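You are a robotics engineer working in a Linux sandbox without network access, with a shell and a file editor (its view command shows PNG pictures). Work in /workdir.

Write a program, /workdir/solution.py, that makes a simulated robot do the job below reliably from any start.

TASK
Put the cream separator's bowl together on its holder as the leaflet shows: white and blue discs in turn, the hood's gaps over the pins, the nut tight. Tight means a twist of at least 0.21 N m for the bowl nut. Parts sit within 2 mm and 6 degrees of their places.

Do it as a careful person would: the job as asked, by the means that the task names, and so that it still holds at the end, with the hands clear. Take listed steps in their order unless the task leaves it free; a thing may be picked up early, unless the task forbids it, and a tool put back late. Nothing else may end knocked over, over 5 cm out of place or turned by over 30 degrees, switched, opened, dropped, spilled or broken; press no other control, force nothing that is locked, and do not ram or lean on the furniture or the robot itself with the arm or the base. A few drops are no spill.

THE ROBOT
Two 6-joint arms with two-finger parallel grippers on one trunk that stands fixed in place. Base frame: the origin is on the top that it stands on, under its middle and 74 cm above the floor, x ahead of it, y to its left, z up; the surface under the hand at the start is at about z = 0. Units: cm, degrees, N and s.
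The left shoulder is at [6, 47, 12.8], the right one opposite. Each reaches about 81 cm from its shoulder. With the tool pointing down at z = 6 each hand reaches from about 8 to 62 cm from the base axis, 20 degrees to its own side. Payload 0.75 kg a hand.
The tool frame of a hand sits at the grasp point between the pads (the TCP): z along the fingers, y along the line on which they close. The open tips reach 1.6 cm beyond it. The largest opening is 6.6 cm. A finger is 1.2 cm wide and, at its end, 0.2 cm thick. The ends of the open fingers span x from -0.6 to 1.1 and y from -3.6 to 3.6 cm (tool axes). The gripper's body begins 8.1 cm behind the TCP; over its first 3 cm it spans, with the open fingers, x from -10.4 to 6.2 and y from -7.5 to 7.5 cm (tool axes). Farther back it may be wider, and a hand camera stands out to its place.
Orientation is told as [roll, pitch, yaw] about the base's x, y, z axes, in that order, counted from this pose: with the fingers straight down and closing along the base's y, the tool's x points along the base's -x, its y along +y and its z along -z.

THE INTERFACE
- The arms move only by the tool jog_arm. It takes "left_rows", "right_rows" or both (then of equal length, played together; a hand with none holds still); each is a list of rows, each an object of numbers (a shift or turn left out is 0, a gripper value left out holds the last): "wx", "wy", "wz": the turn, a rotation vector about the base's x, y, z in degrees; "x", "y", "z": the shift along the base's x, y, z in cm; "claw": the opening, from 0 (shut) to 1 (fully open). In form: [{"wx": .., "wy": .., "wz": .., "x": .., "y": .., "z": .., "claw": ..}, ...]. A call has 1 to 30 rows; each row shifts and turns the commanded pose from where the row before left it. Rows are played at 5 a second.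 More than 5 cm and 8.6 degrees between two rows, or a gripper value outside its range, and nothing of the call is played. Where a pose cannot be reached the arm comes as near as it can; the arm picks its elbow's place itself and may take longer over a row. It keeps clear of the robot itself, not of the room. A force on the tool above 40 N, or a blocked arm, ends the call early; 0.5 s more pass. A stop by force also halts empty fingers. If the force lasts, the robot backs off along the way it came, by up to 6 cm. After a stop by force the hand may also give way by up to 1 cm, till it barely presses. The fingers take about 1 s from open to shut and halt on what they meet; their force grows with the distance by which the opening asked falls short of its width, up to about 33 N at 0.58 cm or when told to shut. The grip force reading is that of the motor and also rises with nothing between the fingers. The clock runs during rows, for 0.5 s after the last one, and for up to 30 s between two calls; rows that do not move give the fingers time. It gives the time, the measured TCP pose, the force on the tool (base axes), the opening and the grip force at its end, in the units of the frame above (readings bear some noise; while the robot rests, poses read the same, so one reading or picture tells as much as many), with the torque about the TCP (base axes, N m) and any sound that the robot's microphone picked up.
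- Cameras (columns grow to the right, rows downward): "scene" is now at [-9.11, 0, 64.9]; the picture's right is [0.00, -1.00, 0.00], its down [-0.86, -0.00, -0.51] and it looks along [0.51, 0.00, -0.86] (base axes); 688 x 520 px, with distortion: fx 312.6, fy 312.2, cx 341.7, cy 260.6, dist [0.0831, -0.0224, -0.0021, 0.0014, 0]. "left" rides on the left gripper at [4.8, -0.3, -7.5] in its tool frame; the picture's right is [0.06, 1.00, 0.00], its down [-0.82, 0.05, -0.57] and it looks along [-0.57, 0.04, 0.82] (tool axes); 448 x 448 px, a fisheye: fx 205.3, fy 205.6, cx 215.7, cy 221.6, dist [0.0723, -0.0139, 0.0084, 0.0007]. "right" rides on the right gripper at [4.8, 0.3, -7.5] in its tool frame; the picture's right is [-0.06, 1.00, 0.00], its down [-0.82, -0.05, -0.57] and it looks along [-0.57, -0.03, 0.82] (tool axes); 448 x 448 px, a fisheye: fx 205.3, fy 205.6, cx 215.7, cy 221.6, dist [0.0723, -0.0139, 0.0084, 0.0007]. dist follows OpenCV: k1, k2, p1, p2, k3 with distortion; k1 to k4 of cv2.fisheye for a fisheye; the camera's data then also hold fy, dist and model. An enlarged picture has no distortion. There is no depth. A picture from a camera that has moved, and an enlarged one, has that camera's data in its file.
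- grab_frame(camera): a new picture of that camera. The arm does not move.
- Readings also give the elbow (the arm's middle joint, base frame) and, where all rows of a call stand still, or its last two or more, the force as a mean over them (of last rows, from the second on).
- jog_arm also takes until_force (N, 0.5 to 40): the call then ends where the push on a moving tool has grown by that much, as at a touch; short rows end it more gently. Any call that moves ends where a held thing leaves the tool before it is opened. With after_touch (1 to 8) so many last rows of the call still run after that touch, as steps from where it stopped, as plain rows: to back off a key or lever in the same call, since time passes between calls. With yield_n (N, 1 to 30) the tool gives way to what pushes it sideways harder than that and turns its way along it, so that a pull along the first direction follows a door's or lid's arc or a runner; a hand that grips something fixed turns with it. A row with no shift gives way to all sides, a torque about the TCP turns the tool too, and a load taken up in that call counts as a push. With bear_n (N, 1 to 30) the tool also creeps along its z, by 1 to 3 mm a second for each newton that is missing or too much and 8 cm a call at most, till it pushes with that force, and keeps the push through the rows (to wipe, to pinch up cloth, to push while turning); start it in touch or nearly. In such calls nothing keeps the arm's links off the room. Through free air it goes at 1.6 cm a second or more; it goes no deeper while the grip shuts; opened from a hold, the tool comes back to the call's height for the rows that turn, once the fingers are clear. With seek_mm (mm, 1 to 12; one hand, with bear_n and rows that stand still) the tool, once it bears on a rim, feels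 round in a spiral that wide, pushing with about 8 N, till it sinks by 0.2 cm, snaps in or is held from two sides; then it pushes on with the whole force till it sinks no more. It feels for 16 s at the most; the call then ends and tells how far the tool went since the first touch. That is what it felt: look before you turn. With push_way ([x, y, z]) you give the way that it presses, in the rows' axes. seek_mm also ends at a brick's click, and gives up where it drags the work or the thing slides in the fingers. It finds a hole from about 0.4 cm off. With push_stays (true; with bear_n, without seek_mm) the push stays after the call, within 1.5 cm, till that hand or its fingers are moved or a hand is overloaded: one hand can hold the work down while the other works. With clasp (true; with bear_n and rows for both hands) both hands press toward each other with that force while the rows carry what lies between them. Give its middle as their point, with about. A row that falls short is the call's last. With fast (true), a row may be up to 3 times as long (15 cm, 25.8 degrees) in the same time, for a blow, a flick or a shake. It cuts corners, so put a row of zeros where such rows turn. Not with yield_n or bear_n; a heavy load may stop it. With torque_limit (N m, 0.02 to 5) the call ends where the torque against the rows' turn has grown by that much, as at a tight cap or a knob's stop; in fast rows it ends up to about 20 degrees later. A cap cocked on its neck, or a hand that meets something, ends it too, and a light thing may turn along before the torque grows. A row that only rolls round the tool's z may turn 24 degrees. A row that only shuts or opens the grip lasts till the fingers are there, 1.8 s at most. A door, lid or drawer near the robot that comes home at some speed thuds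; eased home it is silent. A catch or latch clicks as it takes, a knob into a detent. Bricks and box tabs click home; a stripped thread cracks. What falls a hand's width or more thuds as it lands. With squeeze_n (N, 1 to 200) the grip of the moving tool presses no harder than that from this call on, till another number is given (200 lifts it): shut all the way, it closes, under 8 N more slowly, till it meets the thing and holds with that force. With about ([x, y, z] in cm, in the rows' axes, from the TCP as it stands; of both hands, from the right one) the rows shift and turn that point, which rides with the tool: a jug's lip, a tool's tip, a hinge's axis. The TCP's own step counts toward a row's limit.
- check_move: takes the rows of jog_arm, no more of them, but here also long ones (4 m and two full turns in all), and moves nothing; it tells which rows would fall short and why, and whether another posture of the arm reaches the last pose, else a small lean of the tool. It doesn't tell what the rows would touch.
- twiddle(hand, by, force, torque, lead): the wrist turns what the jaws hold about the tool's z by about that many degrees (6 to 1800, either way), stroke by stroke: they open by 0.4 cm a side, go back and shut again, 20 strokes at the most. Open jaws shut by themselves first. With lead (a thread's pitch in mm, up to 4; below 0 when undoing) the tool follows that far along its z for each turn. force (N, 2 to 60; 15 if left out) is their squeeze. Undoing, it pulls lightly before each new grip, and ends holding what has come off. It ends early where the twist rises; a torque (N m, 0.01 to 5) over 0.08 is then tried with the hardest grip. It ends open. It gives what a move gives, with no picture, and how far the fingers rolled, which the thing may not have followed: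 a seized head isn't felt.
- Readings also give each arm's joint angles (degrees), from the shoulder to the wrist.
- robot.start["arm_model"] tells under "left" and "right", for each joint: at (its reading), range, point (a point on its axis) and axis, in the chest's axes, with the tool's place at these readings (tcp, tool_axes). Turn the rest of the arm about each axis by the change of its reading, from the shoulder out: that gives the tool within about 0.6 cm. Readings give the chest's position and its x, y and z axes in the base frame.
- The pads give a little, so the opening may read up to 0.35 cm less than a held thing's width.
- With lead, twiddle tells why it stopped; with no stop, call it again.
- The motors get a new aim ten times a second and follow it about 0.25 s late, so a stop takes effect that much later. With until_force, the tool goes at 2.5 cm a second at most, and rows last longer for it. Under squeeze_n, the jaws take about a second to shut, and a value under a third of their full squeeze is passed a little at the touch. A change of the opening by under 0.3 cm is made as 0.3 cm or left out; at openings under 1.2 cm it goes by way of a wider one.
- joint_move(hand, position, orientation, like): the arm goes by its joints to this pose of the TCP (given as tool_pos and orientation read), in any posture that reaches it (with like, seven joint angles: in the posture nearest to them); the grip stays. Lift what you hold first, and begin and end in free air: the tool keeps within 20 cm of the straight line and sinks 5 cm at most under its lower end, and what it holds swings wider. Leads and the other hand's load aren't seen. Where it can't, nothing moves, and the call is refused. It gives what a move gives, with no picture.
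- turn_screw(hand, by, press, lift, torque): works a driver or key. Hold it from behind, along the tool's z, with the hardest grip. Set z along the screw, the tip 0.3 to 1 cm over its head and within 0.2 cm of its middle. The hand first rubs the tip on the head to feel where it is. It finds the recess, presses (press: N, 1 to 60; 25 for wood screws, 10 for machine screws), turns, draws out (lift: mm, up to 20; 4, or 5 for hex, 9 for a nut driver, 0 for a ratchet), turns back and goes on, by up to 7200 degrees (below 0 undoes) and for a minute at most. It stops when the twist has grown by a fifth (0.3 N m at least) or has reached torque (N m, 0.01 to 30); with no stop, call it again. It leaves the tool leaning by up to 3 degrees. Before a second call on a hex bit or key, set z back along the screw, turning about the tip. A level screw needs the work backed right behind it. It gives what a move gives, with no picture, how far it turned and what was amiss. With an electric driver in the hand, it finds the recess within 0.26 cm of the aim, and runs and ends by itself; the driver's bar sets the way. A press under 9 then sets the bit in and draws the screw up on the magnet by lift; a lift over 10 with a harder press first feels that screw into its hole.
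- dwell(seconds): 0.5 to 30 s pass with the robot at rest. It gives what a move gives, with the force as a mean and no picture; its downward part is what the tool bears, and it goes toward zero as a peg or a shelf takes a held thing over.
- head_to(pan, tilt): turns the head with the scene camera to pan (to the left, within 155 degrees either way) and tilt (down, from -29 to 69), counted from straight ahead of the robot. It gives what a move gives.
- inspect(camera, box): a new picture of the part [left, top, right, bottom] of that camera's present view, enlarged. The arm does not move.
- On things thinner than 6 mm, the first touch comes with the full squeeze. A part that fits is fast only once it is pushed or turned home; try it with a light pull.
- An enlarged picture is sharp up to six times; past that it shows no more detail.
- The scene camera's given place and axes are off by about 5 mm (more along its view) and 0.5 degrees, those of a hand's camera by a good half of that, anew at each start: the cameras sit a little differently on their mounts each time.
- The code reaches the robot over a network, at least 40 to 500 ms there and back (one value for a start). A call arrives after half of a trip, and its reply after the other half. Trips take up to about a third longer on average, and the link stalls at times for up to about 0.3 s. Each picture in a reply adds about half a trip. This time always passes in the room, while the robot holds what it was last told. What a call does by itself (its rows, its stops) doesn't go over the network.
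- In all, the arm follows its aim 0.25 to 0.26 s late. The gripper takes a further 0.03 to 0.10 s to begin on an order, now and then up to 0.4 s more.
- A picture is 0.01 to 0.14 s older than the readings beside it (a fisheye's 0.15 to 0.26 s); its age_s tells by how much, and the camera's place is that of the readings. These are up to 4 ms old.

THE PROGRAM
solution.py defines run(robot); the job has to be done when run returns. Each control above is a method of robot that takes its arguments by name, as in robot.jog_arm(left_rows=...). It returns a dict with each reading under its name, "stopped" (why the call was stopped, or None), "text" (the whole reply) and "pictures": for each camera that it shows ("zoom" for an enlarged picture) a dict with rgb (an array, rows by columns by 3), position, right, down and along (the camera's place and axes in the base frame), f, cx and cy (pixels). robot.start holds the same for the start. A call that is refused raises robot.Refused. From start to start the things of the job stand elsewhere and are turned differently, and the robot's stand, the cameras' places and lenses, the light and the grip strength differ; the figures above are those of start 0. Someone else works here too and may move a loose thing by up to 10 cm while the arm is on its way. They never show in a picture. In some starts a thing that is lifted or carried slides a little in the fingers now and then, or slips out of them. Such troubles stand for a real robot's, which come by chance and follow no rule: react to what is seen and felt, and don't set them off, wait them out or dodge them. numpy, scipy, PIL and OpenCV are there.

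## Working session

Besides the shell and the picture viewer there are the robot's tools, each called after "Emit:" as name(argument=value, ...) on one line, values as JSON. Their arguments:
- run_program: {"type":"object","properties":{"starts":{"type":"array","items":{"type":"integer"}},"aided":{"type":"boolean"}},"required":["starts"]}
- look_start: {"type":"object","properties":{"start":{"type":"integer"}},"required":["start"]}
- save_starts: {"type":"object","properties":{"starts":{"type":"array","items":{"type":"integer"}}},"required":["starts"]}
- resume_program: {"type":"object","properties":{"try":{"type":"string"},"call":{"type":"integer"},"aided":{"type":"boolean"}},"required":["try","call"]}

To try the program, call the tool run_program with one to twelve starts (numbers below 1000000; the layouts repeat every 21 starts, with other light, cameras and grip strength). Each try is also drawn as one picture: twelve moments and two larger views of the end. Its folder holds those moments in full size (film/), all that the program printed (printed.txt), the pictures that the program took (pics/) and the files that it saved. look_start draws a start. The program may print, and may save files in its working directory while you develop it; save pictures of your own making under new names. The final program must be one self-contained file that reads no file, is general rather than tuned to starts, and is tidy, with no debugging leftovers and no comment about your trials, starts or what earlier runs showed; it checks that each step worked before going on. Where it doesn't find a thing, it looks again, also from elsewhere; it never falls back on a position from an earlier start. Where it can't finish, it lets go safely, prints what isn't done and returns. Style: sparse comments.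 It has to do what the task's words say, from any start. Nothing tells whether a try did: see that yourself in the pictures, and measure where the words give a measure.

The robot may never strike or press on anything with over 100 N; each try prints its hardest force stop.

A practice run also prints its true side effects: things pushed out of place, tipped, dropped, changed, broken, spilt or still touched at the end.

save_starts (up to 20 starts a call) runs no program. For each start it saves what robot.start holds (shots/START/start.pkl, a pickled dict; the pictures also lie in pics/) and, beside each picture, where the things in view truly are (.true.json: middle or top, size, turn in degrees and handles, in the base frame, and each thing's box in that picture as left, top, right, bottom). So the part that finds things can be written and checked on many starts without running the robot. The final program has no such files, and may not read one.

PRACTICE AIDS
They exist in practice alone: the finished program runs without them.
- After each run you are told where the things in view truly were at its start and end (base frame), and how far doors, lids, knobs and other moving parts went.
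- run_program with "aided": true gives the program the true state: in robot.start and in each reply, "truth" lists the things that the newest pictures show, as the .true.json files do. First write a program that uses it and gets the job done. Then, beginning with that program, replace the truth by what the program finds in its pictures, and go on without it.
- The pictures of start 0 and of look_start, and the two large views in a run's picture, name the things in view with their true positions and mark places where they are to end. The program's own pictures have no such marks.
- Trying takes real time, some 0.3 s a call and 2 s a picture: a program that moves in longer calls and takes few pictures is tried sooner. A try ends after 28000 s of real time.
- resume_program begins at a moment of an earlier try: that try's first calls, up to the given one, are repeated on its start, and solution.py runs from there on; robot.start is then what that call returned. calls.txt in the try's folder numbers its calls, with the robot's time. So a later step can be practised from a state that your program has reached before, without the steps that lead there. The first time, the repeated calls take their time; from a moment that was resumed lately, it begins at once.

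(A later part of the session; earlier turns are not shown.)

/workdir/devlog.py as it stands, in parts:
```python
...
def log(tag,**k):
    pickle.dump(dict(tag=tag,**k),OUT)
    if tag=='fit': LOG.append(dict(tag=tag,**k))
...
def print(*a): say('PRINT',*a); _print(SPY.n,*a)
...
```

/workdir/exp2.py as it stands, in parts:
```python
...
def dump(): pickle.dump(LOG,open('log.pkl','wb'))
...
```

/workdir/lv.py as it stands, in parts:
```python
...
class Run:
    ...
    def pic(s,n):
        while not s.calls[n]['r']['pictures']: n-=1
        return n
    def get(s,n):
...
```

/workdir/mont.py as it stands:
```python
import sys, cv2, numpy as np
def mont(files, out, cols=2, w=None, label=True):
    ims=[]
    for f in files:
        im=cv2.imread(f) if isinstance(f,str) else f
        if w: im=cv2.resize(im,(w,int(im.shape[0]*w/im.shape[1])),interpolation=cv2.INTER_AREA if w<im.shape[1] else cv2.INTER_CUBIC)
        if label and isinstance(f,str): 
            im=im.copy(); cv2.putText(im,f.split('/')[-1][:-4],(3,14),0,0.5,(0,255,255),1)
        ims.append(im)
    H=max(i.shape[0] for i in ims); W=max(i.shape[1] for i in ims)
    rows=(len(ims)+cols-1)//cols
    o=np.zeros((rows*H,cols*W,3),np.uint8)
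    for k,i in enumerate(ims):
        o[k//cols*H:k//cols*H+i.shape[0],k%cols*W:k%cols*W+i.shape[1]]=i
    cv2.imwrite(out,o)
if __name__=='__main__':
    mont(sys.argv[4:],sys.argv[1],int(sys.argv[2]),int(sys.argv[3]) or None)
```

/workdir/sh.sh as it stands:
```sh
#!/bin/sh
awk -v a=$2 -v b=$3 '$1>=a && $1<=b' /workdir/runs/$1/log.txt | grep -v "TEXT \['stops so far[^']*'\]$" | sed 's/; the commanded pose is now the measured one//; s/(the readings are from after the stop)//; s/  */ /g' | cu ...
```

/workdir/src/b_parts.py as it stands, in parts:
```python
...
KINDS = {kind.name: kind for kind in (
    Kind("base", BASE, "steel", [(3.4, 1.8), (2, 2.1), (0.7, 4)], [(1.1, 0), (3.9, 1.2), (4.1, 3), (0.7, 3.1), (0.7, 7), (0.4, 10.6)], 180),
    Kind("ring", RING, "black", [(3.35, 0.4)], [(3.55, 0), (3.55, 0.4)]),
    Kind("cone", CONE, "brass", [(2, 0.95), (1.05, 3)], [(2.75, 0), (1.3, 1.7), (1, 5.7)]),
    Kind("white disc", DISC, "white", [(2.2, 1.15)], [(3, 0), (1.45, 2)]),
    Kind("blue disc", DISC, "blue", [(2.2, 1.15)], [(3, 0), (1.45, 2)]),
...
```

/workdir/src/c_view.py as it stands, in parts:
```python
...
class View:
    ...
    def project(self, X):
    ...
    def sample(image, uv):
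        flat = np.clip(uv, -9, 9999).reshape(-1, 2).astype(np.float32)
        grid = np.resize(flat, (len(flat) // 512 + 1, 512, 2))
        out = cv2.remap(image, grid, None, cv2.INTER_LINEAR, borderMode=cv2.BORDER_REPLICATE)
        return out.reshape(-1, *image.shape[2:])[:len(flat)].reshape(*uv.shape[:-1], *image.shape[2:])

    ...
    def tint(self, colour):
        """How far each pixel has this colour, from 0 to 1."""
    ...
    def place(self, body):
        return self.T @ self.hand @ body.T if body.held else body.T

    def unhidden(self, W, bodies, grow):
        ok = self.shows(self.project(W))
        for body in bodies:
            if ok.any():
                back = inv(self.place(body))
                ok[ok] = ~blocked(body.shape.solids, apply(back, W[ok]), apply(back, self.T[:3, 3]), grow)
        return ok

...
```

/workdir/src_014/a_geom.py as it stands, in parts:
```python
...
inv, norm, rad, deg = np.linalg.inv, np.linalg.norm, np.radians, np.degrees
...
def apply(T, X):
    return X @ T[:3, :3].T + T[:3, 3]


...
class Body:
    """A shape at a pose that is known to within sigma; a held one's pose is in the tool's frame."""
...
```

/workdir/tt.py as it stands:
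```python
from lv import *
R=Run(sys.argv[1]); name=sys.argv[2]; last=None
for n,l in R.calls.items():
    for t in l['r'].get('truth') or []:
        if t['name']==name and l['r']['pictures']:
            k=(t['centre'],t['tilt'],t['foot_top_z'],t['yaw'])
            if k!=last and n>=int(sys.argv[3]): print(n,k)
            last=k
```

View /workdir/pics/a.png

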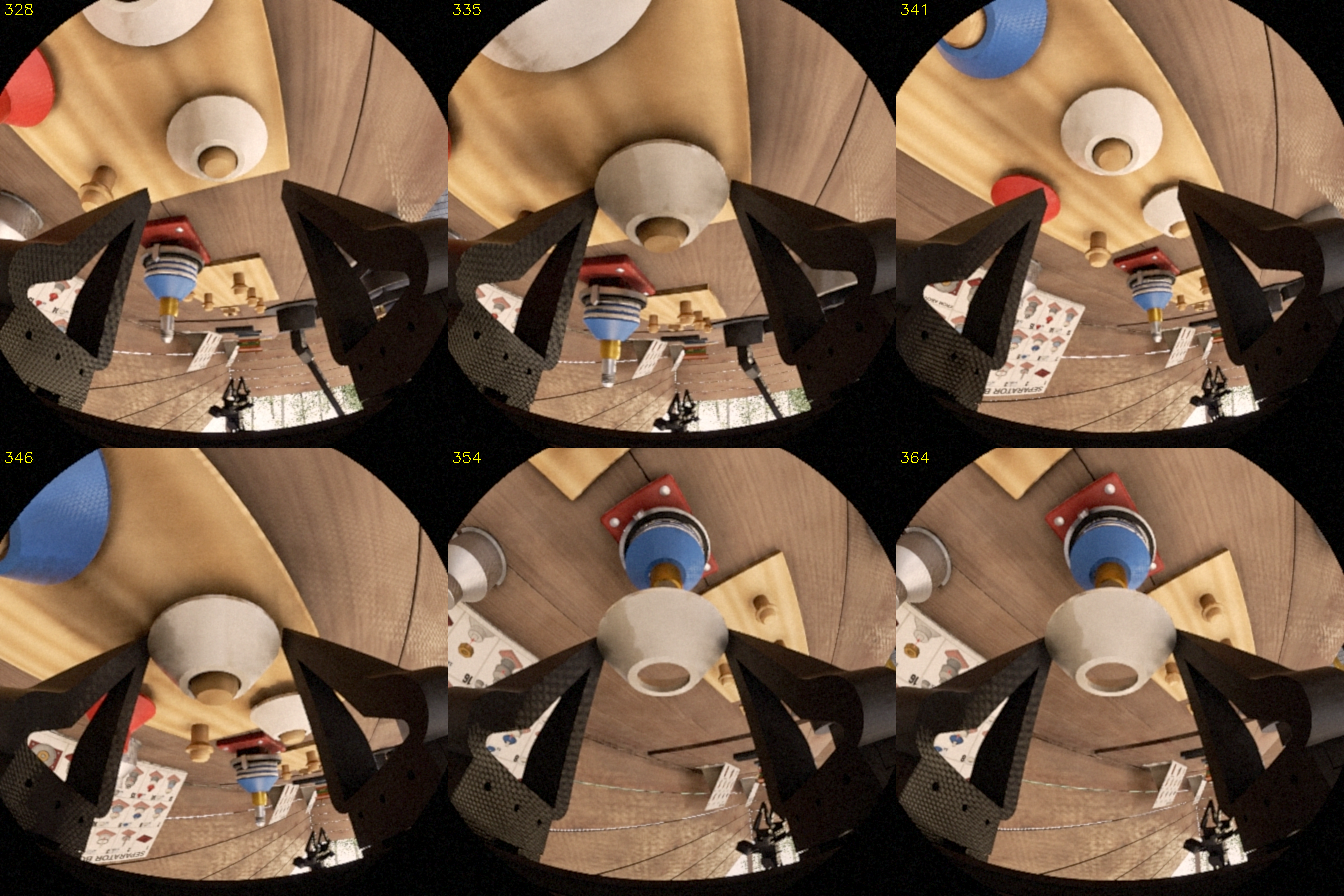

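```bash
cd /workdir && export OMP_NUM_THREADS=1 && cat dev.py | head -50; cat > t20.py <<'E'
from lv import *
import glob
rows={}
for d in sorted(glob.glob('runs/016_*'))+sorted(glob.glob('runs/014_*')):
    run=d.split('/')[1]; R=Run(run)
    for n,F in R.fits.items():
        if n not in R.calls or R.calls[n]['name']!='grab_frame' or R.calls[n]['k']['camera']=='scene': continue
        f=F[-1]; name,T,held,sup,seen=f['bodies'][0]
        if name not in KINDS or sup<.55 or len(F)>4: continue
        v,B,c=R.get(n); b=Body(KINDS[name].shape,T,kind=KINDS[name],held=held)
        skin=apply(v.place(b),b.kind.skin); skin=skin[v.unhidden(skin,[b]+c+[x for x in B if x.kind is not b.kind or norm(v.place(x)[:3,3]-v.place(b)[:3,3])>.3],-.15)]
        if len(skin)<2: continue
        L=np.log(v.soft+6); li=L.mean(2); m=li>3.6; med=np.median(L[m],0)
        s=np.median(v.sample(L,v.project(skin)),0)
        t=v.sample(v.tint(b.kind.colour),v.project(skin)).mean()
        rows.setdefault((b.kind.name,run,R.calls[n]['k']['camera']),[]).append((s[0]-s[1],s[2]-s[1],s[2]-s[0],s.mean()-np.median(li[m]),med[2]-med[0],t))
pickle.dump(rows,open('col.pkl','wb'))
for k in sorted(rows):
    a=np.array(rows[k])
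    if k[0]=='white disc' or (a[:,5].min()<.5 and k[0] not in('base','hood')): print(k,len(a),'min',a.min(0).round(2),'max',a.max(0).round(2))
E
python3 t20.py
```

```text
import glob,pickle,json,sys
for _f in sorted(glob.glob('/workdir/src/[a-f]_*.py')): exec(compile(open(_f).read(),_f,'exec'))
from mont import mont
np.set_printoptions(precision=2,suppress=True,linewidth=170)
def draw(v,bodies,cover=(),z=2,gamma=.8,crop=None):
    im=cv2.resize((255*(v.rgb[...,::-1]/255.)**gamma).astype(np.uint8),None,fx=z,fy=z,interpolation=cv2.INTER_CUBIC)
    al=[]
    for b in bodies:
        X,D,E=v.outline(b,[*bodies,*cover])
        if not len(X): continue
        uv=v.project(apply(v.place(b),X)); al.append(uv)
        for u in uv: cv2.circle(im,tuple(np.round(((u+.5)*z-.5)*8).astype(int)),6,(255,0,255) if b.held else (0,255,0),-1,cv2.LINE_AA,3)
    if crop is not None:
        c=(v.project(np.array(crop[0],float))*z).astype(int); h=crop[1]
        im=cv2.getRectSubPix(im,(2*h,2*h),(float(c[0]),float(c[1])))
    return im
def ori(o): return Rotation.from_euler('xyz',o,degrees=True).as_matrix()@np.diag([-1.,1,-1])
def shapefit(make,p0,obs,sig,reaches=(5,4,3,3,2,2,2),free=None):
    """obs: list of (view, fn(shape)->(bodies, index of body, camera sigma, cover))"""
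    p=np.array(p0,float)
    for reach in reaches:
        A=np.diag(1/np.array(sig)**2); B=-A@(p-p0)
        for v,bodies,idx,cam,cover in obs:
            for i in idx: bodies[i].shape=make(p)
            fit(v,bodies,cam,cover,(reach,reach))
            for i in idx:
                b=bodies[i]; T=v.place(b); eye=apply(inv(T),v.T[:3,3])
                X,D,E=v.outline(b,[*bodies,*cover])
                if len(X)<5: continue
                uv,n=v.normals(T,X,D); off,st=v.crossings(uv,n,reach)
                w=np.minimum(st,1.5)**.7*(st>.12)/(1+(off/(.4*reach))**2)**2; k=np.arange(len(X)),w.argmax(1); off,w=off[k],w[k]
                J=[]
                for j in range(len(p)):
                    s=make(p+1e-3*np.eye(len(p))[j]); s.solids=[]
                    X1,_,E1=s.edges(eye,v.f[0]); d=norm(X[:,None]-X1[None],axis=2)+9*(E[:,None]!=E1[None]); X1=X1[d.argmin(1)]
                    J.append(np.where(d.min(1)<.01,((v.project(apply(T,X1))-uv)*n).sum(1)*1e3,0))
                J=np.array(J).T
                if free is not None:
                    W=apply(T,X); g=np.stack([((v.project(W+e)-uv)*n).sum(1) for e in np.eye(3)*1e-3],1)*1e3
                    K=np.c_[np.cross(W-T[:3,3],g),g][:,free]; J=J-K@np.linalg.lstsq(K*np.sqrt(w)[:,None],J*np.sqrt(w)[:,None],rcond=1e-6)[0]
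                A+=J.T@(J*w[:,None]); B+=J.T@(w*off)
        p=p+np.linalg.solve(A,B)
    return p,np.sqrt(np.diag(inv(A)))
('blue disc', '016_start39', 'left') 14 min [-0.49  0.11  0.29 -0.42 -0.62  0.49] max [-0.18  0.48  0.97 -0.12 -0.4   0.95]
('ring', '016_start24', 'right') 11 min [ 0.12 -0.34 -0.58 -1.6  -0.62  0.46] max [ 0.25 -0.02 -0.14 -0.62 -0.45  1.  ]
('ring', '016_start30', 'right') 9 min [ 0.08 -0.28 -0.41 -1.42 -0.57  0.44] max [ 0.17 -0.12 -0.22 -0.5  -0.43  1.  ]
('white disc', '014_start0', 'left') 21 min [ 0.02 -0.14 -0.2   0.11 -0.52  0.79] max [ 0.09 -0.03 -0.06  0.62 -0.36  1.  ]
('white disc', '014_start0', 'right') 14 min [ 0.05 -0.14 -0.25  0.19 -0.49  0.62] max [ 0.15 -0.08 -0.13  0.56 -0.4   0.96]
('white disc', '016_start23', 'left') 15 min [ 0.03 -0.09 -0.17  0.04 -0.5   0.72] max [ 0.08 -0.03 -0.06  0.67 -0.35  1.  ]
('white disc', '016_start23', 'right') 24 min [ 0.02 -0.1  -0.15  0.25 -0.38  0.68] max [ 0.07  0.03 -0.04  0.55 -0.29  1.  ]
('white disc', '016_start24', 'left') 29 min [ 0.03 -0.21 -0.32 -0.01 -0.68  0.51] max [ 0.13 -0.08 -0.11  0.84 -0.45  0.97]
('white disc', '016_start24', 'right') 8 min [ 0.1  -0.25 -0.37  0.4  -0.63  0.3 ] max [ 0.16 -0.13 -0.24  0.68 -0.45  0.76]
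('white disc', '016_start25', 'left') 23 min [-0.08 -0.15 -0.17  0.19 -0.42  0.87] max [ 0.11  0.01  0.09  0.76 -0.27  1.  ]
('white disc', '016_start25', 'right') 18 min [ 0.13 -0.28 -0.47  0.22 -0.66  0.14] max [ 0.2  -0.12 -0.26  0.63 -0.59  0.64]
('white disc', '016_start31', 'left') 33 min [ 0.   -0.25 -0.31 -0.18 -0.53  0.5 ] max [ 0.12 -0.03 -0.04  0.82 -0.32  1.  ]
('white disc', '016_start31', 'right') 7 min [ 0.04 -0.19 -0.28  0.36 -0.44  0.58] max [ 0.1  -0.08 -0.14  0.67 -0.26  0.98]
('white disc', '016_start36', 'left') 21 min [ 0.05 -0.21 -0.32  0.12 -0.64  0.67] max [ 0.16 -0.08 -0.15  0.7  -0.5   1.  ]
('white disc', '016_start36', 'right') 15 min [ 0.06 -0.22 -0.31  0.26 -0.61  0.47] max [ 0.1  -0.11 -0.17  0.59 -0.47  0.96]
('white disc', '016_start38', 'left') 21 min [ 0.07 -0.27 -0.36  0.05 -0.67  0.55] max [ 0.18 -0.06 -0.13  0.74 -0.45  0.99]
('white disc', '016_start38', 'right') 18 min [ 0.06 -0.16 -0.27  0.17 -0.52  0.62] max [ 0.12 -0.06 -0.12  0.58 -0.39  1.  ]
('white disc', '016_start39', 'left') 23 min [ 0.04 -0.25 -0.35  0.13 -0.67  0.41] max [ 0.14 -0.1  -0.15  0.74 -0.44  0.88]
('white disc', '016_start39', 'right') 15 min [ 0.05 -0.21 -0.32  0.2  -0.59  0.48] max [ 0.14 -0.13 -0.18  0.63 -0.41  0.89]
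```

```bash
cd /workdir && ./sh.sh 016_start38 505 600 200; python3 tt.py 016_start38 'bowl hood' 500; python3 tt.py 016_start38 'bowl base' 60
```

```text
505 694s watch#505 seen 155 sup 0.46 jump 0.1 [ 0.12 -0.2 -0.34] | held hood s0.74 L0.78 [26.22 0.42 5.51] y97 t0.1 true [26.7, 0.1, 9.4] err [-0.48 0.32 -0.29] y97 t0
510 699s watch#510 seen 151 sup 0.52 jump 0.1 [ 0.07 -0.18 -0.18] | held hood s0.77 L0.80 [26.03 0.51 5.97] y98 t0.3 true [26.6, 0.2, 9.7] err [-0.56 0.3 -0.13] y97 t1
514 703s watch#514 seen 145 sup 0.58 jump 0.1 [ 0.03 -0.3 0.04] | held hood s0.75 L0.78 [26.15 0.21 6. ] y97 t0.4 true [26.7, 0.1, 9.6] err [-0.56 0.14 0. ] y97 t1
517 707s watch#517 seen 318 sup 0.52 jump 0.0 [ 0.26 -0.16 0.41] | held hood s0.76 L0.81 [26.51 1.11 5.49] y97 t0.9 true [26.9, 0.7, 8.7] err [-0.38 0.36 0.39] y97 t1
517 707s lowered to 3.10 (7, 0, 0): 5.49 [-3.8, -4.7, 16.2]
520 708s watch#519 seen 160 sup 0.44 jump 0.1 [ 0.19 -0.21 -0.32] | held hood s0.75 L0.79 [26.34 0.53 5.22] y97 t0.6 true [26.7, 0.2, 9.1] err [-0.37 0.29 -0.28] y97 t1
525 714s watch#525 seen 160 sup 0.68 jump 0.1 [-0.03 -0.32 0.15] | held hood s0.74 L0.76 [25.92 0.33 6.34] y83 t0.3 true [26.5, 0.1, 9.8] err [-0.59 0.22 0.14] y83 t1
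530 719s watch#530 seen 158 sup 0.61 jump 0.1 [-0.01 -0.28 0.11] | held hood s0.82 L0.78 [26.06 0.36 5.54] y84 t0.5 true [26.7, 0.2, 9.0] err [-0.65 0.19 0.14] y83 t1
532 720s watch#532 seen 164 sup 0.65 jump 0.0 [-0.04 -0.34 0.13] | held hood s0.77 L0.78 [26.08 0.39 5.86] y84 t0.2 true [26.7, 0.2, 9.3] err [-0.63 0.2 0.16] y83 t1
534 723s watch#534 seen 374 sup 0.49 jump 0.1 [ 0.3 -0.23 0.35] | held hood s0.79 L0.75 [26.69 0.94 5.41] y84 t1.4 true [27.1, 0.6, 8.7] err [-0.35 0.27 0.31] y83 t1
534 723s lowered to 3.10 (-7, 0, 0): 5.41 [-4.2, -5.6, 18.1]
537 725s watch#536 seen 175 sup 0.63 jump 0.1 [ 0.01 -0.31 0.14] | held hood s0.75 L0.74 [26.15 0.57 5.77] y83 t1.8 true [26.7, 0.2, 9.2] err [-0.63 0.3 0.17] y82 t1
541 730s watch#541 seen 162 sup 0.46 jump 0.1 [ 0.1 -0.23 -0.13] | held hood s0.79 L0.80 [26.28 0.46 5.49] y105 t0.4 true [26.8, 0.2, 9.2] err [-0.54 0.28 -0.11] y104 t0
546 735s watch#546 seen 147 sup 0.55 jump 0.2 [ 0.13 -0.11 -0.34] | held hood s0.76 L0.80 [26.17 0.4 5.45] y104 t0.2 true [26.6, 0.1, 9.4] err [-0.42 0.31 -0.35] y104 t1
551 740s watch#551 seen 144 sup 0.50 jump 0.1 [ 0.15 -0.23 -0.27] | held hood s0.71 L0.80 [26.1 0.25 5.8 ] y104 t0.2 true [26.6, 0.0, 9.7] err [-0.49 0.26 -0.3 ] y104 t1
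555 744s watch#555 seen 150 sup 0.55 jump 0.1 [ 0.16 -0.25 -0.27] | held hood s0.71 L0.80 [26.16 0.34 5.76] y104 t0.3 true [26.6, 0.1, 9.6] err [-0.43 0.25 -0.24] y104 t1
557 746s watch#557 seen 175 sup 0.54 jump 0.2 [ 0.17 -0.25 -0.16] | held hood s0.78 L0.79 [26.18 0.42 4.28] y105 t0.8 true [26.6, 0.3, 8.0] err [-0.42 0.17 -0.12] y104 t1
557 746s lowered to 3.10 (14, 0, 0): 4.28 [-2.2, -7.3, 15.3]
560 748s watch#559 seen 138 sup 0.64 jump 0.1 [ 0.13 -0.25 -0.16] | held hood s0.77 L0.79 [26.04 0.36 5.76] y104 t1.1 true [26.5, 0.1, 9.5] err [-0.5 0.2 -0.14] y104 t0
565 755s watch#565 seen 155 sup 0.74 jump 0.1 [ 0.01 -0.26 0.06] | held hood s0.76 L0.75 [25.99 0.24 5.74] y76 t0.3 true [26.6, 0.0, 9.3] err [-0.59 0.24 0.04] y76 t1
569 759s watch#569 seen 166 sup 0.68 jump 0.1 [ 0.07 -0.27 -0.04] | held hood s0.77 L0.75 [26.17 0.4 5.73] y77 t0.0 true [26.7, 0.1, 9.4] err [-0.53 0.29 -0.07] y76 t1
571 762s watch#571 seen 177 sup 0.72 jump 0.1 [ 0.14 -0.26 -0.07] | held hood s0.78 L0.71 [26.16 0.52 4.34] y77 t0.8 true [26.6, 0.2, 8.0] err [-0.46 0.28 -0.06] y76 t0
571 762s lowered to 3.10 (-14, 0, 0): 4.34 [-3.2, -2.7, 15.1]
572 764s PRINT Setback: the hood does not go down to its seat
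578 768s watch#577 seen 219 sup 0.66 jump 0.0 [-0.08 -0.36 -0.02] | held hood s0.80 L0.77 [26.12 0.14 13.63] y89 t0.7 true [26.7, -0.1, 17.2] err [-0.61 0.21 0.03] y90 t0
583 774s watch#583 seen 227 sup 0.62 jump 0.1 [-0.1 -0.41 0.15] | held hood s0.77 L0.77 [26.19 0.33 12.52] y90 t0.1 true [26.8, 0.3, 16.0] err [-0.61 0.04 0.12] y90 t1
585 777s watch#585 seen 178 sup 0.56 jump 0.1 [ 0.05 -0.26 -0.01] | held hood s0.75 L0.77 [26.35 0.53 5.74] y91 t0.5 true [26.9, 0.2, 9.4] err [-0.57 0.31 -0.06] y90 t0
585 777s lowered to 5.80 0: 5.74 [0.2, 1.4, 2.4]
587 777s watch#586 seen 183 sup 0.57 jump 0.1 [ 0.06 -0.26 -0. ] | held hood s0.79 L0.77 [26.35 0.55 5.8 ] y90 t0.7 true [26.9, 0.2, 9.3] err [-0.58 0.32 0.09] y90 t0
592 782s watch#592 seen 164 sup 0.59 jump 0.1 [ 0.07 -0.23 -0.22] | held hood s0.75 L0.77 [26.16 0.38 5.62] y91 t0.2 true [26.7, 0.1, 9.4] err [-0.53 0.29 -0.18] y90 t1
597 787s watch#597 seen 158 sup 0.56 jump 0.1 [ 0.03 -0.34 -0.01] | held hood s0.72 L0.76 [26.11 0.19 6. ] y90 t0.3 true [26.7, 0.0, 9.6] err [-0.6 0.2 -0. ] y90 t1
599 789s watch#599 seen 165 sup 0.56 jump 0.1 [ 0.04 -0.36 0.06] | held hood s0.74 L0.77 [26.18 0.35 5.83] y90 t0.1 true [26.8, 0.2, 9.4] err [-0.61 0.16 0.03] y90 t1
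500 ([26.8, 0.4, 9.2], 1, [5.6, 12.9], 97.0)
505 ([26.7, 0.1, 9.4], 0, [5.8, 13.1], 97.0)
510 ([26.6, 0.2, 9.7], 1, [6.1, 13.4], 97.0)
514 ([26.7, 0.1, 9.6], 1, [5.9, 13.2], 97.0)
517 ([26.9, 0.7, 8.7], 1, [5.0, 12.4], 97.0)
519 ([26.8, 0.2, 9.1], 1, [5.5, 12.7], 97.0)
520 ([26.7, 0.2, 9.1], 1, [5.5, 12.7], 97.0)
525 ([26.5, 0.1, 9.8], 1, [6.1, 13.5], 83.0)
530 ([26.7, 0.2, 9.0], 1, [5.4, 12.7], 83.0)
532 ([26.7, 0.2, 9.3], 1, [5.6, 13.0], 83.0)
534 ([27.1, 0.6, 8.7], 1, [5.0, 12.4], 83.0)
536 ([26.7, 0.2, 9.2], 1, [5.5, 12.8], 82.0)
537 ([26.7, 0.2, 9.2], 1, [5.5, 12.9], 82.0)
541 ([26.8, 0.2, 9.2], 0, [5.6, 12.9], 104.0)
546 ([26.6, 0.1, 9.4], 1, [5.8, 13.1], 104.0)
551 ([26.6, 0.0, 9.7], 1, [6.0, 13.3], 104.0)
555 ([26.6, 0.1, 9.6], 1, [6.0, 13.3], 104.0)
557 ([26.6, 0.3, 8.0], 1, [4.3, 11.7], 104.0)
559 ([26.5, 0.0, 9.5], 0, [5.9, 13.1], 104.0)
560 ([26.5, 0.1, 9.5], 0, [5.9, 13.1], 104.0)
565 ([26.6, 0.0, 9.3], 1, [5.6, 13.0], 76.0)
569 ([26.7, 0.1, 9.4], 1, [5.7, 13.0], 76.0)
571 ([26.6, 0.2, 8.0], 0, [4.4, 11.6], 76.0)
574 ([26.7, 0.1, 9.5], 0, [5.9, 13.1], 76.0)
577 ([26.7, -0.1, 17.2], 0, [13.5, 20.8], 90.0)
578 ([26.7, -0.1, 17.2], 0, [13.6, 20.8], 90.0)
583 ([26.8, 0.3, 16.0], 1, [12.3, 19.6], 90.0)
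585 ([26.9, 0.2, 9.4], 0, [5.7, 13.0], 90.0)
587 ([26.9, 0.2, 9.3], 0, [5.7, 13.0], 90.0)
592 ([26.7, 0.1, 9.4], 1, [5.7, 13.1], 90.0)
597 ([26.7, 0.0, 9.6], 1, [5.9, 13.3], 90.0)
599 ([26.8, 0.2, 9.4], 1, [5.7, 13.1], 90.0)
601 ([26.8, 0.7, 8.6], 1, [5.0, 12.3], 90.0)
603 ([26.6, 0.0, 9.3], 1, [5.6, 13.0], 90.0)
604 ([26.6, 0.0, 9.3], 1, [5.7, 13.0], 90.0)
609 ([26.8, 0.1, 9.3], 1, [5.7, 13.0], 97.0)
613 ([26.6, 0.0, 9.7], 0, [6.1, 13.4], 97.0)
615 ([26.7, 0.5, 7.9], 1, [4.2, 11.6], 97.0)
619 ([26.6, 0.2, 7.7], 5, [3.7, 11.8], 98.0)
680 ([26.7, 0.3, 7.8], 4, [3.8, 11.7], 97.0)
684 ([26.6, 0.2, 7.7], 5, [3.7, 11.7], 97.0)
102 ([26.7, 0.0, 6.8], 2, [1.3, 12.2], -89.0)
106 ([26.5, 0.1, 6.7], 0, [1.4, 12.0], -89.0)
144 ([26.6, 0.0, 6.7], 0, [1.4, 12.0], -90.0)
148 ([26.6, 0.1, 6.7], 0, [1.4, 12.0], -90.0)
170 ([26.5, 0.0, 6.7], 0, [1.4, 12.0], -89.0)
174 ([26.6, 0.0, 6.7], 0, [1.4, 12.0], -89.0)
267 ([26.6, 0.1, 6.7], 0, [1.4, 12.0], -90.0)
418 ([26.6, 0.0, 6.7], 0, [1.4, 12.0], -89.0)
494 ([26.6, 0.3, 6.8], 4, [1.3, 12.4], -90.0)
496 ([26.6, 0.1, 6.7], 0, [1.4, 12.0], -90.0)
517 ([26.7, 0.3, 6.8], 3, [1.3, 12.4], -90.0)
519 ([26.6, 0.1, 6.7], 0, [1.4, 12.0], -90.0)
534 ([26.7, 0.2, 6.8], 3, [1.2, 12.4], -90.0)
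536 ([26.6, 0.1, 6.7], 0, [1.4, 12.0], -90.0)
557 ([26.6, 0.1, 6.7], 1, [1.3, 12.1], -90.0)
559 ([26.6, 0.1, 6.7], 0, [1.4, 12.0], -90.0)
601 ([26.6, 0.3, 6.8], 3, [1.3, 12.3], -90.0)
603 ([26.6, 0.1, 6.7], 0, [1.4, 12.0], -90.0)
615 ([26.6, 0.3, 6.8], 3, [1.3, 12.3], -90.0)
619 ([26.6, 0.1, 6.7], 0, [1.4, 12.0], -90.0)
680 ([26.6, 0.1, 6.8], 1, [1.3, 12.2], -90.0)
684 ([26.5, 0.0, 6.7], 0, [1.4, 12.0], -90.0)
```

```bash
cd /workdir && cat sc.py | head -40; ls shots | tr '\n' ' '
```

```text
from dev import *
import os
def scene(n,run='011'):
    L=pickle.load(open(f'runs/{run}_start{n}/log.pkl','rb')); C=[l for l in L if l['tag']=='call' and l['name'] in('grab_frame','inspect')]
    V=[View(list(l['r']['pictures'].values())[0]) for l in C]
    T={}
    for l in C:
        for t in l['r']['truth']: T[t['name'],tuple(t['centre'])]=t
    return V,list(T.values())
def out(ims,cols):
    mont(ims,'pics/a.png',cols)
if os.path.exists('pics/a.png'): os.remove('pics/a.png')
STARTS=[2,3,5,6,7,9,10,11,15,16,17,18]
0 1 10 11 12 13 14 15 16 17 18 19 2 3 4 5 6 7 8 9 
```

```bash
cd /workdir && export OMP_NUM_THREADS=1 && ./sh.sh 016_start38 455 505 200; python3 - <<'E'
from lv import *
R=Run('016_start38')
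for n in (480,494,496,514,517,557,619,684):
    n=R.pic(n); print(n,[(t['name'],t['centre'],t['tilt'],t['foot_top_z'],t['yaw']) for t in R.calls[n]['r']['truth'] if abs(t['centre'][0]-26.6)<3 and abs(t['centre'][1])<3])
E
python3 lv.py 016_start38 3 1.0 -492 -494 -514 -517 -557 -619
```

```text
457 642s sight 2.5 hood s0.74 L0.74 [ 49.8 -31.77 0.16] y33 t1.2 true [50.0, -32.2, 3.6] err [-0.27 0.42 0.16] y33 t0
458 642s grip hood right twist -39 lean 30
463 648s sight 0.8 hood s0.73 L0.72 [ 49.73 -31.79 0.1 ] y34 t0.9 true [50.0, -32.2, 3.6] err [-0.33 0.41 0.1 ] y33 t0
465 651s claw 0.0 3.62 27.1
468 653s picked 3.62 ('hood s0.76 L0.72 [ 49.57 -31.75 3.7 ] y34 t0.7 true [49.8, -32.1, 7.1] err [-0.27 0.35 0.2 ] y33 t1', array([3.16, 0.03, 6.75]))
472 662s watch#471 seen 206 sup 0.58 jump 0.1 [-0.06 -0.29 0.13] | held hood s0.77 L0.78 [25.77 0.15 13.47] y88 t0.8 true [26.4, -0.1, 16.9] err [-0.58 0.27 0.17] y89 t2
477 668s watch#477 seen 217 sup 0.60 jump 0.2 [-0.05 -0.24 0.08] | held hood s0.77 L0.78 [26.19 0.31 12.18] y90 t0.6 true [26.8, 0.1, 15.7] err [-0.59 0.25 0.08] y90 t1
480 670s watch#480 seen 226 sup 0.58 jump 0.1 [-0.03 -0.27 -0.01] | held hood s0.78 L0.78 [26.17 0.36 12.38] y90 t0.2 true [26.7, 0.1, 16.0] err [-0.54 0.25 -0.02] y90 t0
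482 673s watch#482 seen 198 sup 0.68 jump 0.0 [ 0.02 -0.16 0. ] | held hood s0.73 L0.78 [26.29 0.65 5.97] y91 t0.4 true [26.9, 0.3, 9.6] err [-0.62 0.32 -0.03] y90 t1
482 673s lowered to 5.80 0: 5.97 [-0.6, 1.4, 2.3]
484 673s watch#483 seen 200 sup 0.70 jump 0.0 [ 0.02 -0.16 0.01] | held hood s0.78 L0.79 [26.29 0.69 5.99] y91 t0.7 true [26.9, 0.3, 9.5] err [-0.63 0.35 0.09] y90 t1
487 676s watch#487 seen 151 sup 0.53 jump 0.1 [ 0.01 -0.25 0.08] | held hood s0.74 L0.77 [26.12 0.23 5.8 ] y91 t0.5 true [26.7, 0.0, 9.3] err [-0.56 0.25 0.1 ] y90 t1
492 681s watch#492 seen 157 sup 0.62 jump 0.1 [ 0.03 -0.24 -0.06] | held hood s0.68 L0.77 [26.15 0.38 5.76] y90 t0.1 true [26.7, 0.1, 9.4] err [-0.54 0.28 -0.04] y90 t1
494 684s watch#494 seen 221 sup 0.48 jump 0.1 [ 0.33 -0.17 -0.18] | held hood s0.83 L0.79 [26.38 0.97 4.12] y91 t1.0 true [26.7, 0.6, 7.9] err [-0.32 0.31 -0.18] y90 t0
494 684s lowered to 3.10 (0, 0, 0): 4.12 [-1.0, -1.6, 8.8]
497 686s watch#496 seen 150 sup 0.64 jump 0.1 [-0.02 -0.36 0.17] | held hood s0.78 L0.77 [26.03 0.25 6.27] y90 t1.0 true [26.6, 0.0, 9.8] err [-0.63 0.21 0.07] y89 t0
500 689s watch#500 seen 165 sup 0.55 jump 0.1 [ 0.03 -0.23 -0.03] | held hood s0.75 L0.81 [26.2 0.56 5.62] y98 t0.3 true [26.8, 0.4, 9.2] err [-0.59 0.18 0.02] y97 t1
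505 694s watch#505 seen 155 sup 0.46 jump 0.1 [ 0.12 -0.2 -0.34] | held hood s0.74 L0.78 [26.22 0.42 5.51] y97 t0.1 true [26.7, 0.1, 9.4] err [-0.48 0.32 -0.29] y97 t0
480 [('bowl base', [26.6, 0.0, 6.7], 0, [1.4, 12.0], -89.0), ('sealing ring', [26.6, 0.1, 3.4], 0, [3.2, 3.6], -15.0), ('distributor cone', [26.6, 0.0, 6.4], 0, [3.5, 9.2], 136.0), ('white disc', [26.6, -0.1, 4.6], 0, [3.6, 5.5], -104.0), ('blue disc', [26.6, 0.0, 7.0], 0, [6.0, 7.9], -83.0), ('white disc', [26.6, -0.1, 5.2], 0, [4.3, 6.2], -97.0), ('blue disc', [26.6, -0.1, 4.9], 0, [3.9, 5.9], -104.0), ('white disc', [26.6, 0.0, 7.3], 0, [6.3, 8.3], -63.0), ('blue disc', [26.6, 0.0, 6.3], 0, [5.3, 7.2], -145.0), ('white disc', [26.6, 0.0, 6.6], 0, [5.6, 7.6], -83.0), ('blue disc', [26.6, 0.0, 5.6], 0, [4.6, 6.6], -146.0), ('white disc', [26.6, 0.0, 5.9], 0, [5.0, 6.9], -124.0), ('red top disc', [26.5, 0.0, 8.4], 0, [6.7, 10.0], -64.0), ('bowl hood', [26.7, 0.1, 16.0], 0, [12.4, 19.6], 90.0)]
494 [('bowl base', [26.6, 0.3, 6.8], 4, [1.3, 12.4], -90.0), ('sealing ring', [26.7, 0.2, 3.5], 4, [3.1, 4.0], -16.0), ('distributor cone', [26.6, 0.4, 6.5], 4, [3.4, 9.6], 135.0), ('white disc', [26.6, 0.3, 4.8], 1, [3.7, 5.8], -104.0), ('blue disc', [26.7, 0.5, 7.2], 0, [6.2, 8.2], -85.0), ('white disc', [26.6, 0.4, 5.5], 0, [4.5, 6.5], -97.0), ('blue disc', [26.6, 0.4, 5.1], 0, [4.1, 6.1], -104.0), ('white disc', [26.7, 0.5, 7.5], 0, [6.5, 8.5], -67.0), ('blue disc', [26.7, 0.5, 6.5], 0, [5.5, 7.5], -146.0), ('white disc', [26.7, 0.4, 6.8], 0, [5.8, 7.8], -85.0), ('blue disc', [26.7, 0.5, 5.8], 0, [4.8, 6.8], -146.0), ('white disc', [26.6, 0.4, 6.1], 0, [5.1, 7.2], -124.0), ('red top disc', [26.7, 0.5, 8.6], 0, [6.9, 10.3], -67.0), ('bowl hood', [26.7, 0.6, 7.9], 0, [4.2, 11.5], 90.0)]
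496 [('bowl base', [26.6, 0.1, 6.7], 0, [1.4, 12.0], -90.0), ('sealing ring', [26.6, 0.1, 3.4], 0, [3.2, 3.6], -16.0), ('distributor cone', [26.6, 0.1, 6.4], 0, [3.5, 9.2], 135.0), ('white disc', [26.6, 0.1, 4.6], 0, [3.6, 5.5], -104.0), ('blue disc', [26.6, 0.2, 7.0], 0, [6.0, 7.9], -84.0), ('white disc', [26.6, 0.2, 5.2], 0, [4.3, 6.2], -97.0), ('blue disc', [26.6, 0.1, 4.9], 0, [3.9, 5.9], -104.0), ('white disc', [26.6, 0.2, 7.3], 0, [6.3, 8.3], -67.0), ('blue disc', [26.6, 0.2, 6.3], 0, [5.3, 7.2], -145.0), ('white disc', [26.6, 0.2, 6.6], 0, [5.6, 7.6], -84.0), ('blue disc', [26.6, 0.2, 5.6], 0, [4.6, 6.6], -147.0), ('white disc', [26.6, 0.1, 5.9], 0, [5.0, 6.9], -124.0), ('red top disc', [26.6, 0.2, 8.4], 0, [6.7, 10.0], -67.0), ('bowl hood', [26.6, 0.0, 9.7], 0, [6.1, 13.3], 89.0)]
514 [('bowl base', [26.6, 0.1, 6.7], 0, [1.4, 12.0], -90.0), ('sealing ring', [26.6, 0.1, 3.4], 0, [3.2, 3.6], -16.0), ('distributor cone', [26.6, 0.1, 6.4], 0, [3.5, 9.2], 135.0), ('white disc', [26.6, 0.1, 4.6], 0, [3.6, 5.5], -104.0), ('blue disc', [26.6, 0.2, 7.0], 0, [6.0, 7.9], -84.0), ('white disc', [26.6, 0.2, 5.2], 0, [4.3, 6.2], -97.0), ('blue disc', [26.6, 0.1, 4.9], 0, [3.9, 5.9], -104.0), ('white disc', [26.7, 0.2, 7.3], 0, [6.3, 8.3], -67.0), ('blue disc', [26.6, 0.2, 6.3], 0, [5.3, 7.2], -145.0), ('white disc', [26.6, 0.2, 6.6], 0, [5.6, 7.6], -84.0), ('blue disc', [26.6, 0.2, 5.6], 0, [4.6, 6.6], -147.0), ('white disc', [26.6, 0.2, 5.9], 0, [5.0, 6.9], -124.0), ('red top disc', [26.7, 0.2, 8.4], 0, [6.7, 10.0], -66.0), ('bowl hood', [26.7, 0.1, 9.6], 1, [5.9, 13.2], 97.0)]
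517 [('bowl base', [26.7, 0.3, 6.8], 3, [1.3, 12.4], -90.0), ('sealing ring', [26.7, 0.1, 3.5], 3, [3.1, 3.9], -16.0), ('distributor cone', [26.7, 0.3, 6.5], 3, [3.4, 9.5], 135.0), ('white disc', [26.7, 0.3, 4.8], 1, [3.7, 5.8], -105.0), ('blue disc', [26.8, 0.5, 7.3], 5, [6.0, 8.6], -85.0), ('white disc', [26.7, 0.4, 5.5], 3, [4.3, 6.7], -99.0), ('blue disc', [26.7, 0.4, 5.1], 2, [4.0, 6.2], -106.0), ('white disc', [26.8, 0.5, 7.6], 5, [6.3, 8.9], -67.0), ('blue disc', [26.8, 0.5, 6.6], 5, [5.3, 7.9], -147.0), ('white disc', [26.8, 0.5, 6.9], 5, [5.6, 8.2], -86.0), ('blue disc', [26.7, 0.4, 5.9], 3, [4.6, 7.1], -149.0), ('white disc', [26.8, 0.4, 6.2], 5, [5.0, 7.5], -127.0), ('red top disc', [26.8, 0.5, 8.7], 5, [6.7, 10.7], -67.0), ('bowl hood', [26.9, 0.7, 8.7], 1, [5.0, 12.4], 97.0)]
557 [('bowl base', [26.6, 0.1, 6.7], 1, [1.3, 12.1], -90.0), ('sealing ring', [26.7, 0.1, 3.4], 1, [3.2, 3.7], -16.0), ('distributor cone', [26.7, 0.2, 6.4], 1, [3.5, 9.3], 135.0), ('white disc', [26.6, 0.2, 4.6], 1, [3.6, 5.6], -104.0), ('blue disc', [26.7, 0.2, 7.0], 1, [5.9, 8.0], -80.0), ('white disc', [26.7, 0.2, 5.3], 1, [4.2, 6.3], -99.0), ('blue disc', [26.6, 0.2, 4.9], 1, [3.9, 6.0], -104.0), ('white disc', [26.7, 0.2, 7.3], 1, [6.3, 8.4], -62.0), ('blue disc', [26.7, 0.3, 6.3], 1, [5.3, 7.4], -145.0), ('white disc', [26.7, 0.2, 6.6], 1, [5.6, 7.7], -82.0), ('blue disc', [26.7, 0.2, 5.6], 1, [4.6, 6.7], -148.0), ('white disc', [26.7, 0.2, 6.0], 1, [4.9, 7.0], -126.0), ('red top disc', [26.7, 0.2, 8.4], 1, [6.6, 10.1], -62.0), ('bowl hood', [26.6, 0.3, 8.0], 1, [4.3, 11.7], 104.0)]
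619 [('bowl base', [26.6, 0.1, 6.7], 0, [1.4, 12.0], -90.0), ('sealing ring', [26.6, 0.1, 3.4], 0, [3.2, 3.6], -16.0), ('distributor cone', [26.6, 0.1, 6.4], 0, [3.5, 9.2], 135.0), ('white disc', [26.6, 0.2, 4.6], 2, [3.5, 5.7], -105.0), ('blue disc', [26.6, 0.1, 7.0], 2, [5.9, 8.1], -86.0), ('white disc', [26.7, 0.2, 5.3], 2, [4.2, 6.4], -101.0), ('blue disc', [26.7, 0.2, 5.0], 2, [3.8, 6.1], -106.0), ('white disc', [26.6, 0.1, 7.4], 2, [6.2, 8.5], -68.0), ('blue disc', [26.7, 0.2, 6.3], 2, [5.2, 7.5], -150.0), ('white disc', [26.7, 0.2, 6.7], 2, [5.6, 7.8], -87.0), ('blue disc', [26.6, 0.2, 5.7], 2, [4.5, 6.8], -150.0), ('white disc', [26.7, 0.2, 6.0], 2, [4.8, 7.1], -129.0), ('red top disc', [26.7, 0.1, 8.4], 2, [6.6, 10.3], -68.0), ('bowl hood', [26.6, 0.2, 7.7], 5, [3.7, 11.8], 98.0)]
684 [('bowl base', [26.5, 0.0, 6.7], 0, [1.4, 12.0], -90.0), ('sealing ring', [26.6, 0.1, 3.4], 0, [3.2, 3.6], -16.0), ('distributor cone', [26.6, 0.1, 6.4], 0, [3.5, 9.2], 135.0), ('white disc', [26.6, 0.2, 4.6], 2, [3.5, 5.7], -106.0), ('blue disc', [26.6, 0.1, 7.0], 2, [5.9, 8.1], -86.0), ('white disc', [26.6, 0.2, 5.3], 2, [4.2, 6.4], -100.0), ('blue disc', [26.6, 0.2, 5.0], 2, [3.9, 6.1], -106.0), ('white disc', [26.6, 0.1, 7.4], 2, [6.2, 8.5], -68.0), ('blue disc', [26.6, 0.2, 6.3], 2, [5.2, 7.5], -150.0), ('white disc', [26.6, 0.2, 6.7], 2, [5.6, 7.8], -87.0), ('blue disc', [26.6, 0.2, 5.7], 2, [4.5, 6.8], -150.0), ('white disc', [26.6, 0.2, 6.0], 2, [4.8, 7.1], -129.0), ('red top disc', [26.6, 0.1, 8.4], 2, [6.6, 10.3], -68.0), ('bowl hood', [26.6, 0.2, 7.7], 5, [3.7, 11.7], 97.0), ('bowl nut', [26.5, 0.0, 12.3], 0, [11.7, 13.0], 97.0)]
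```

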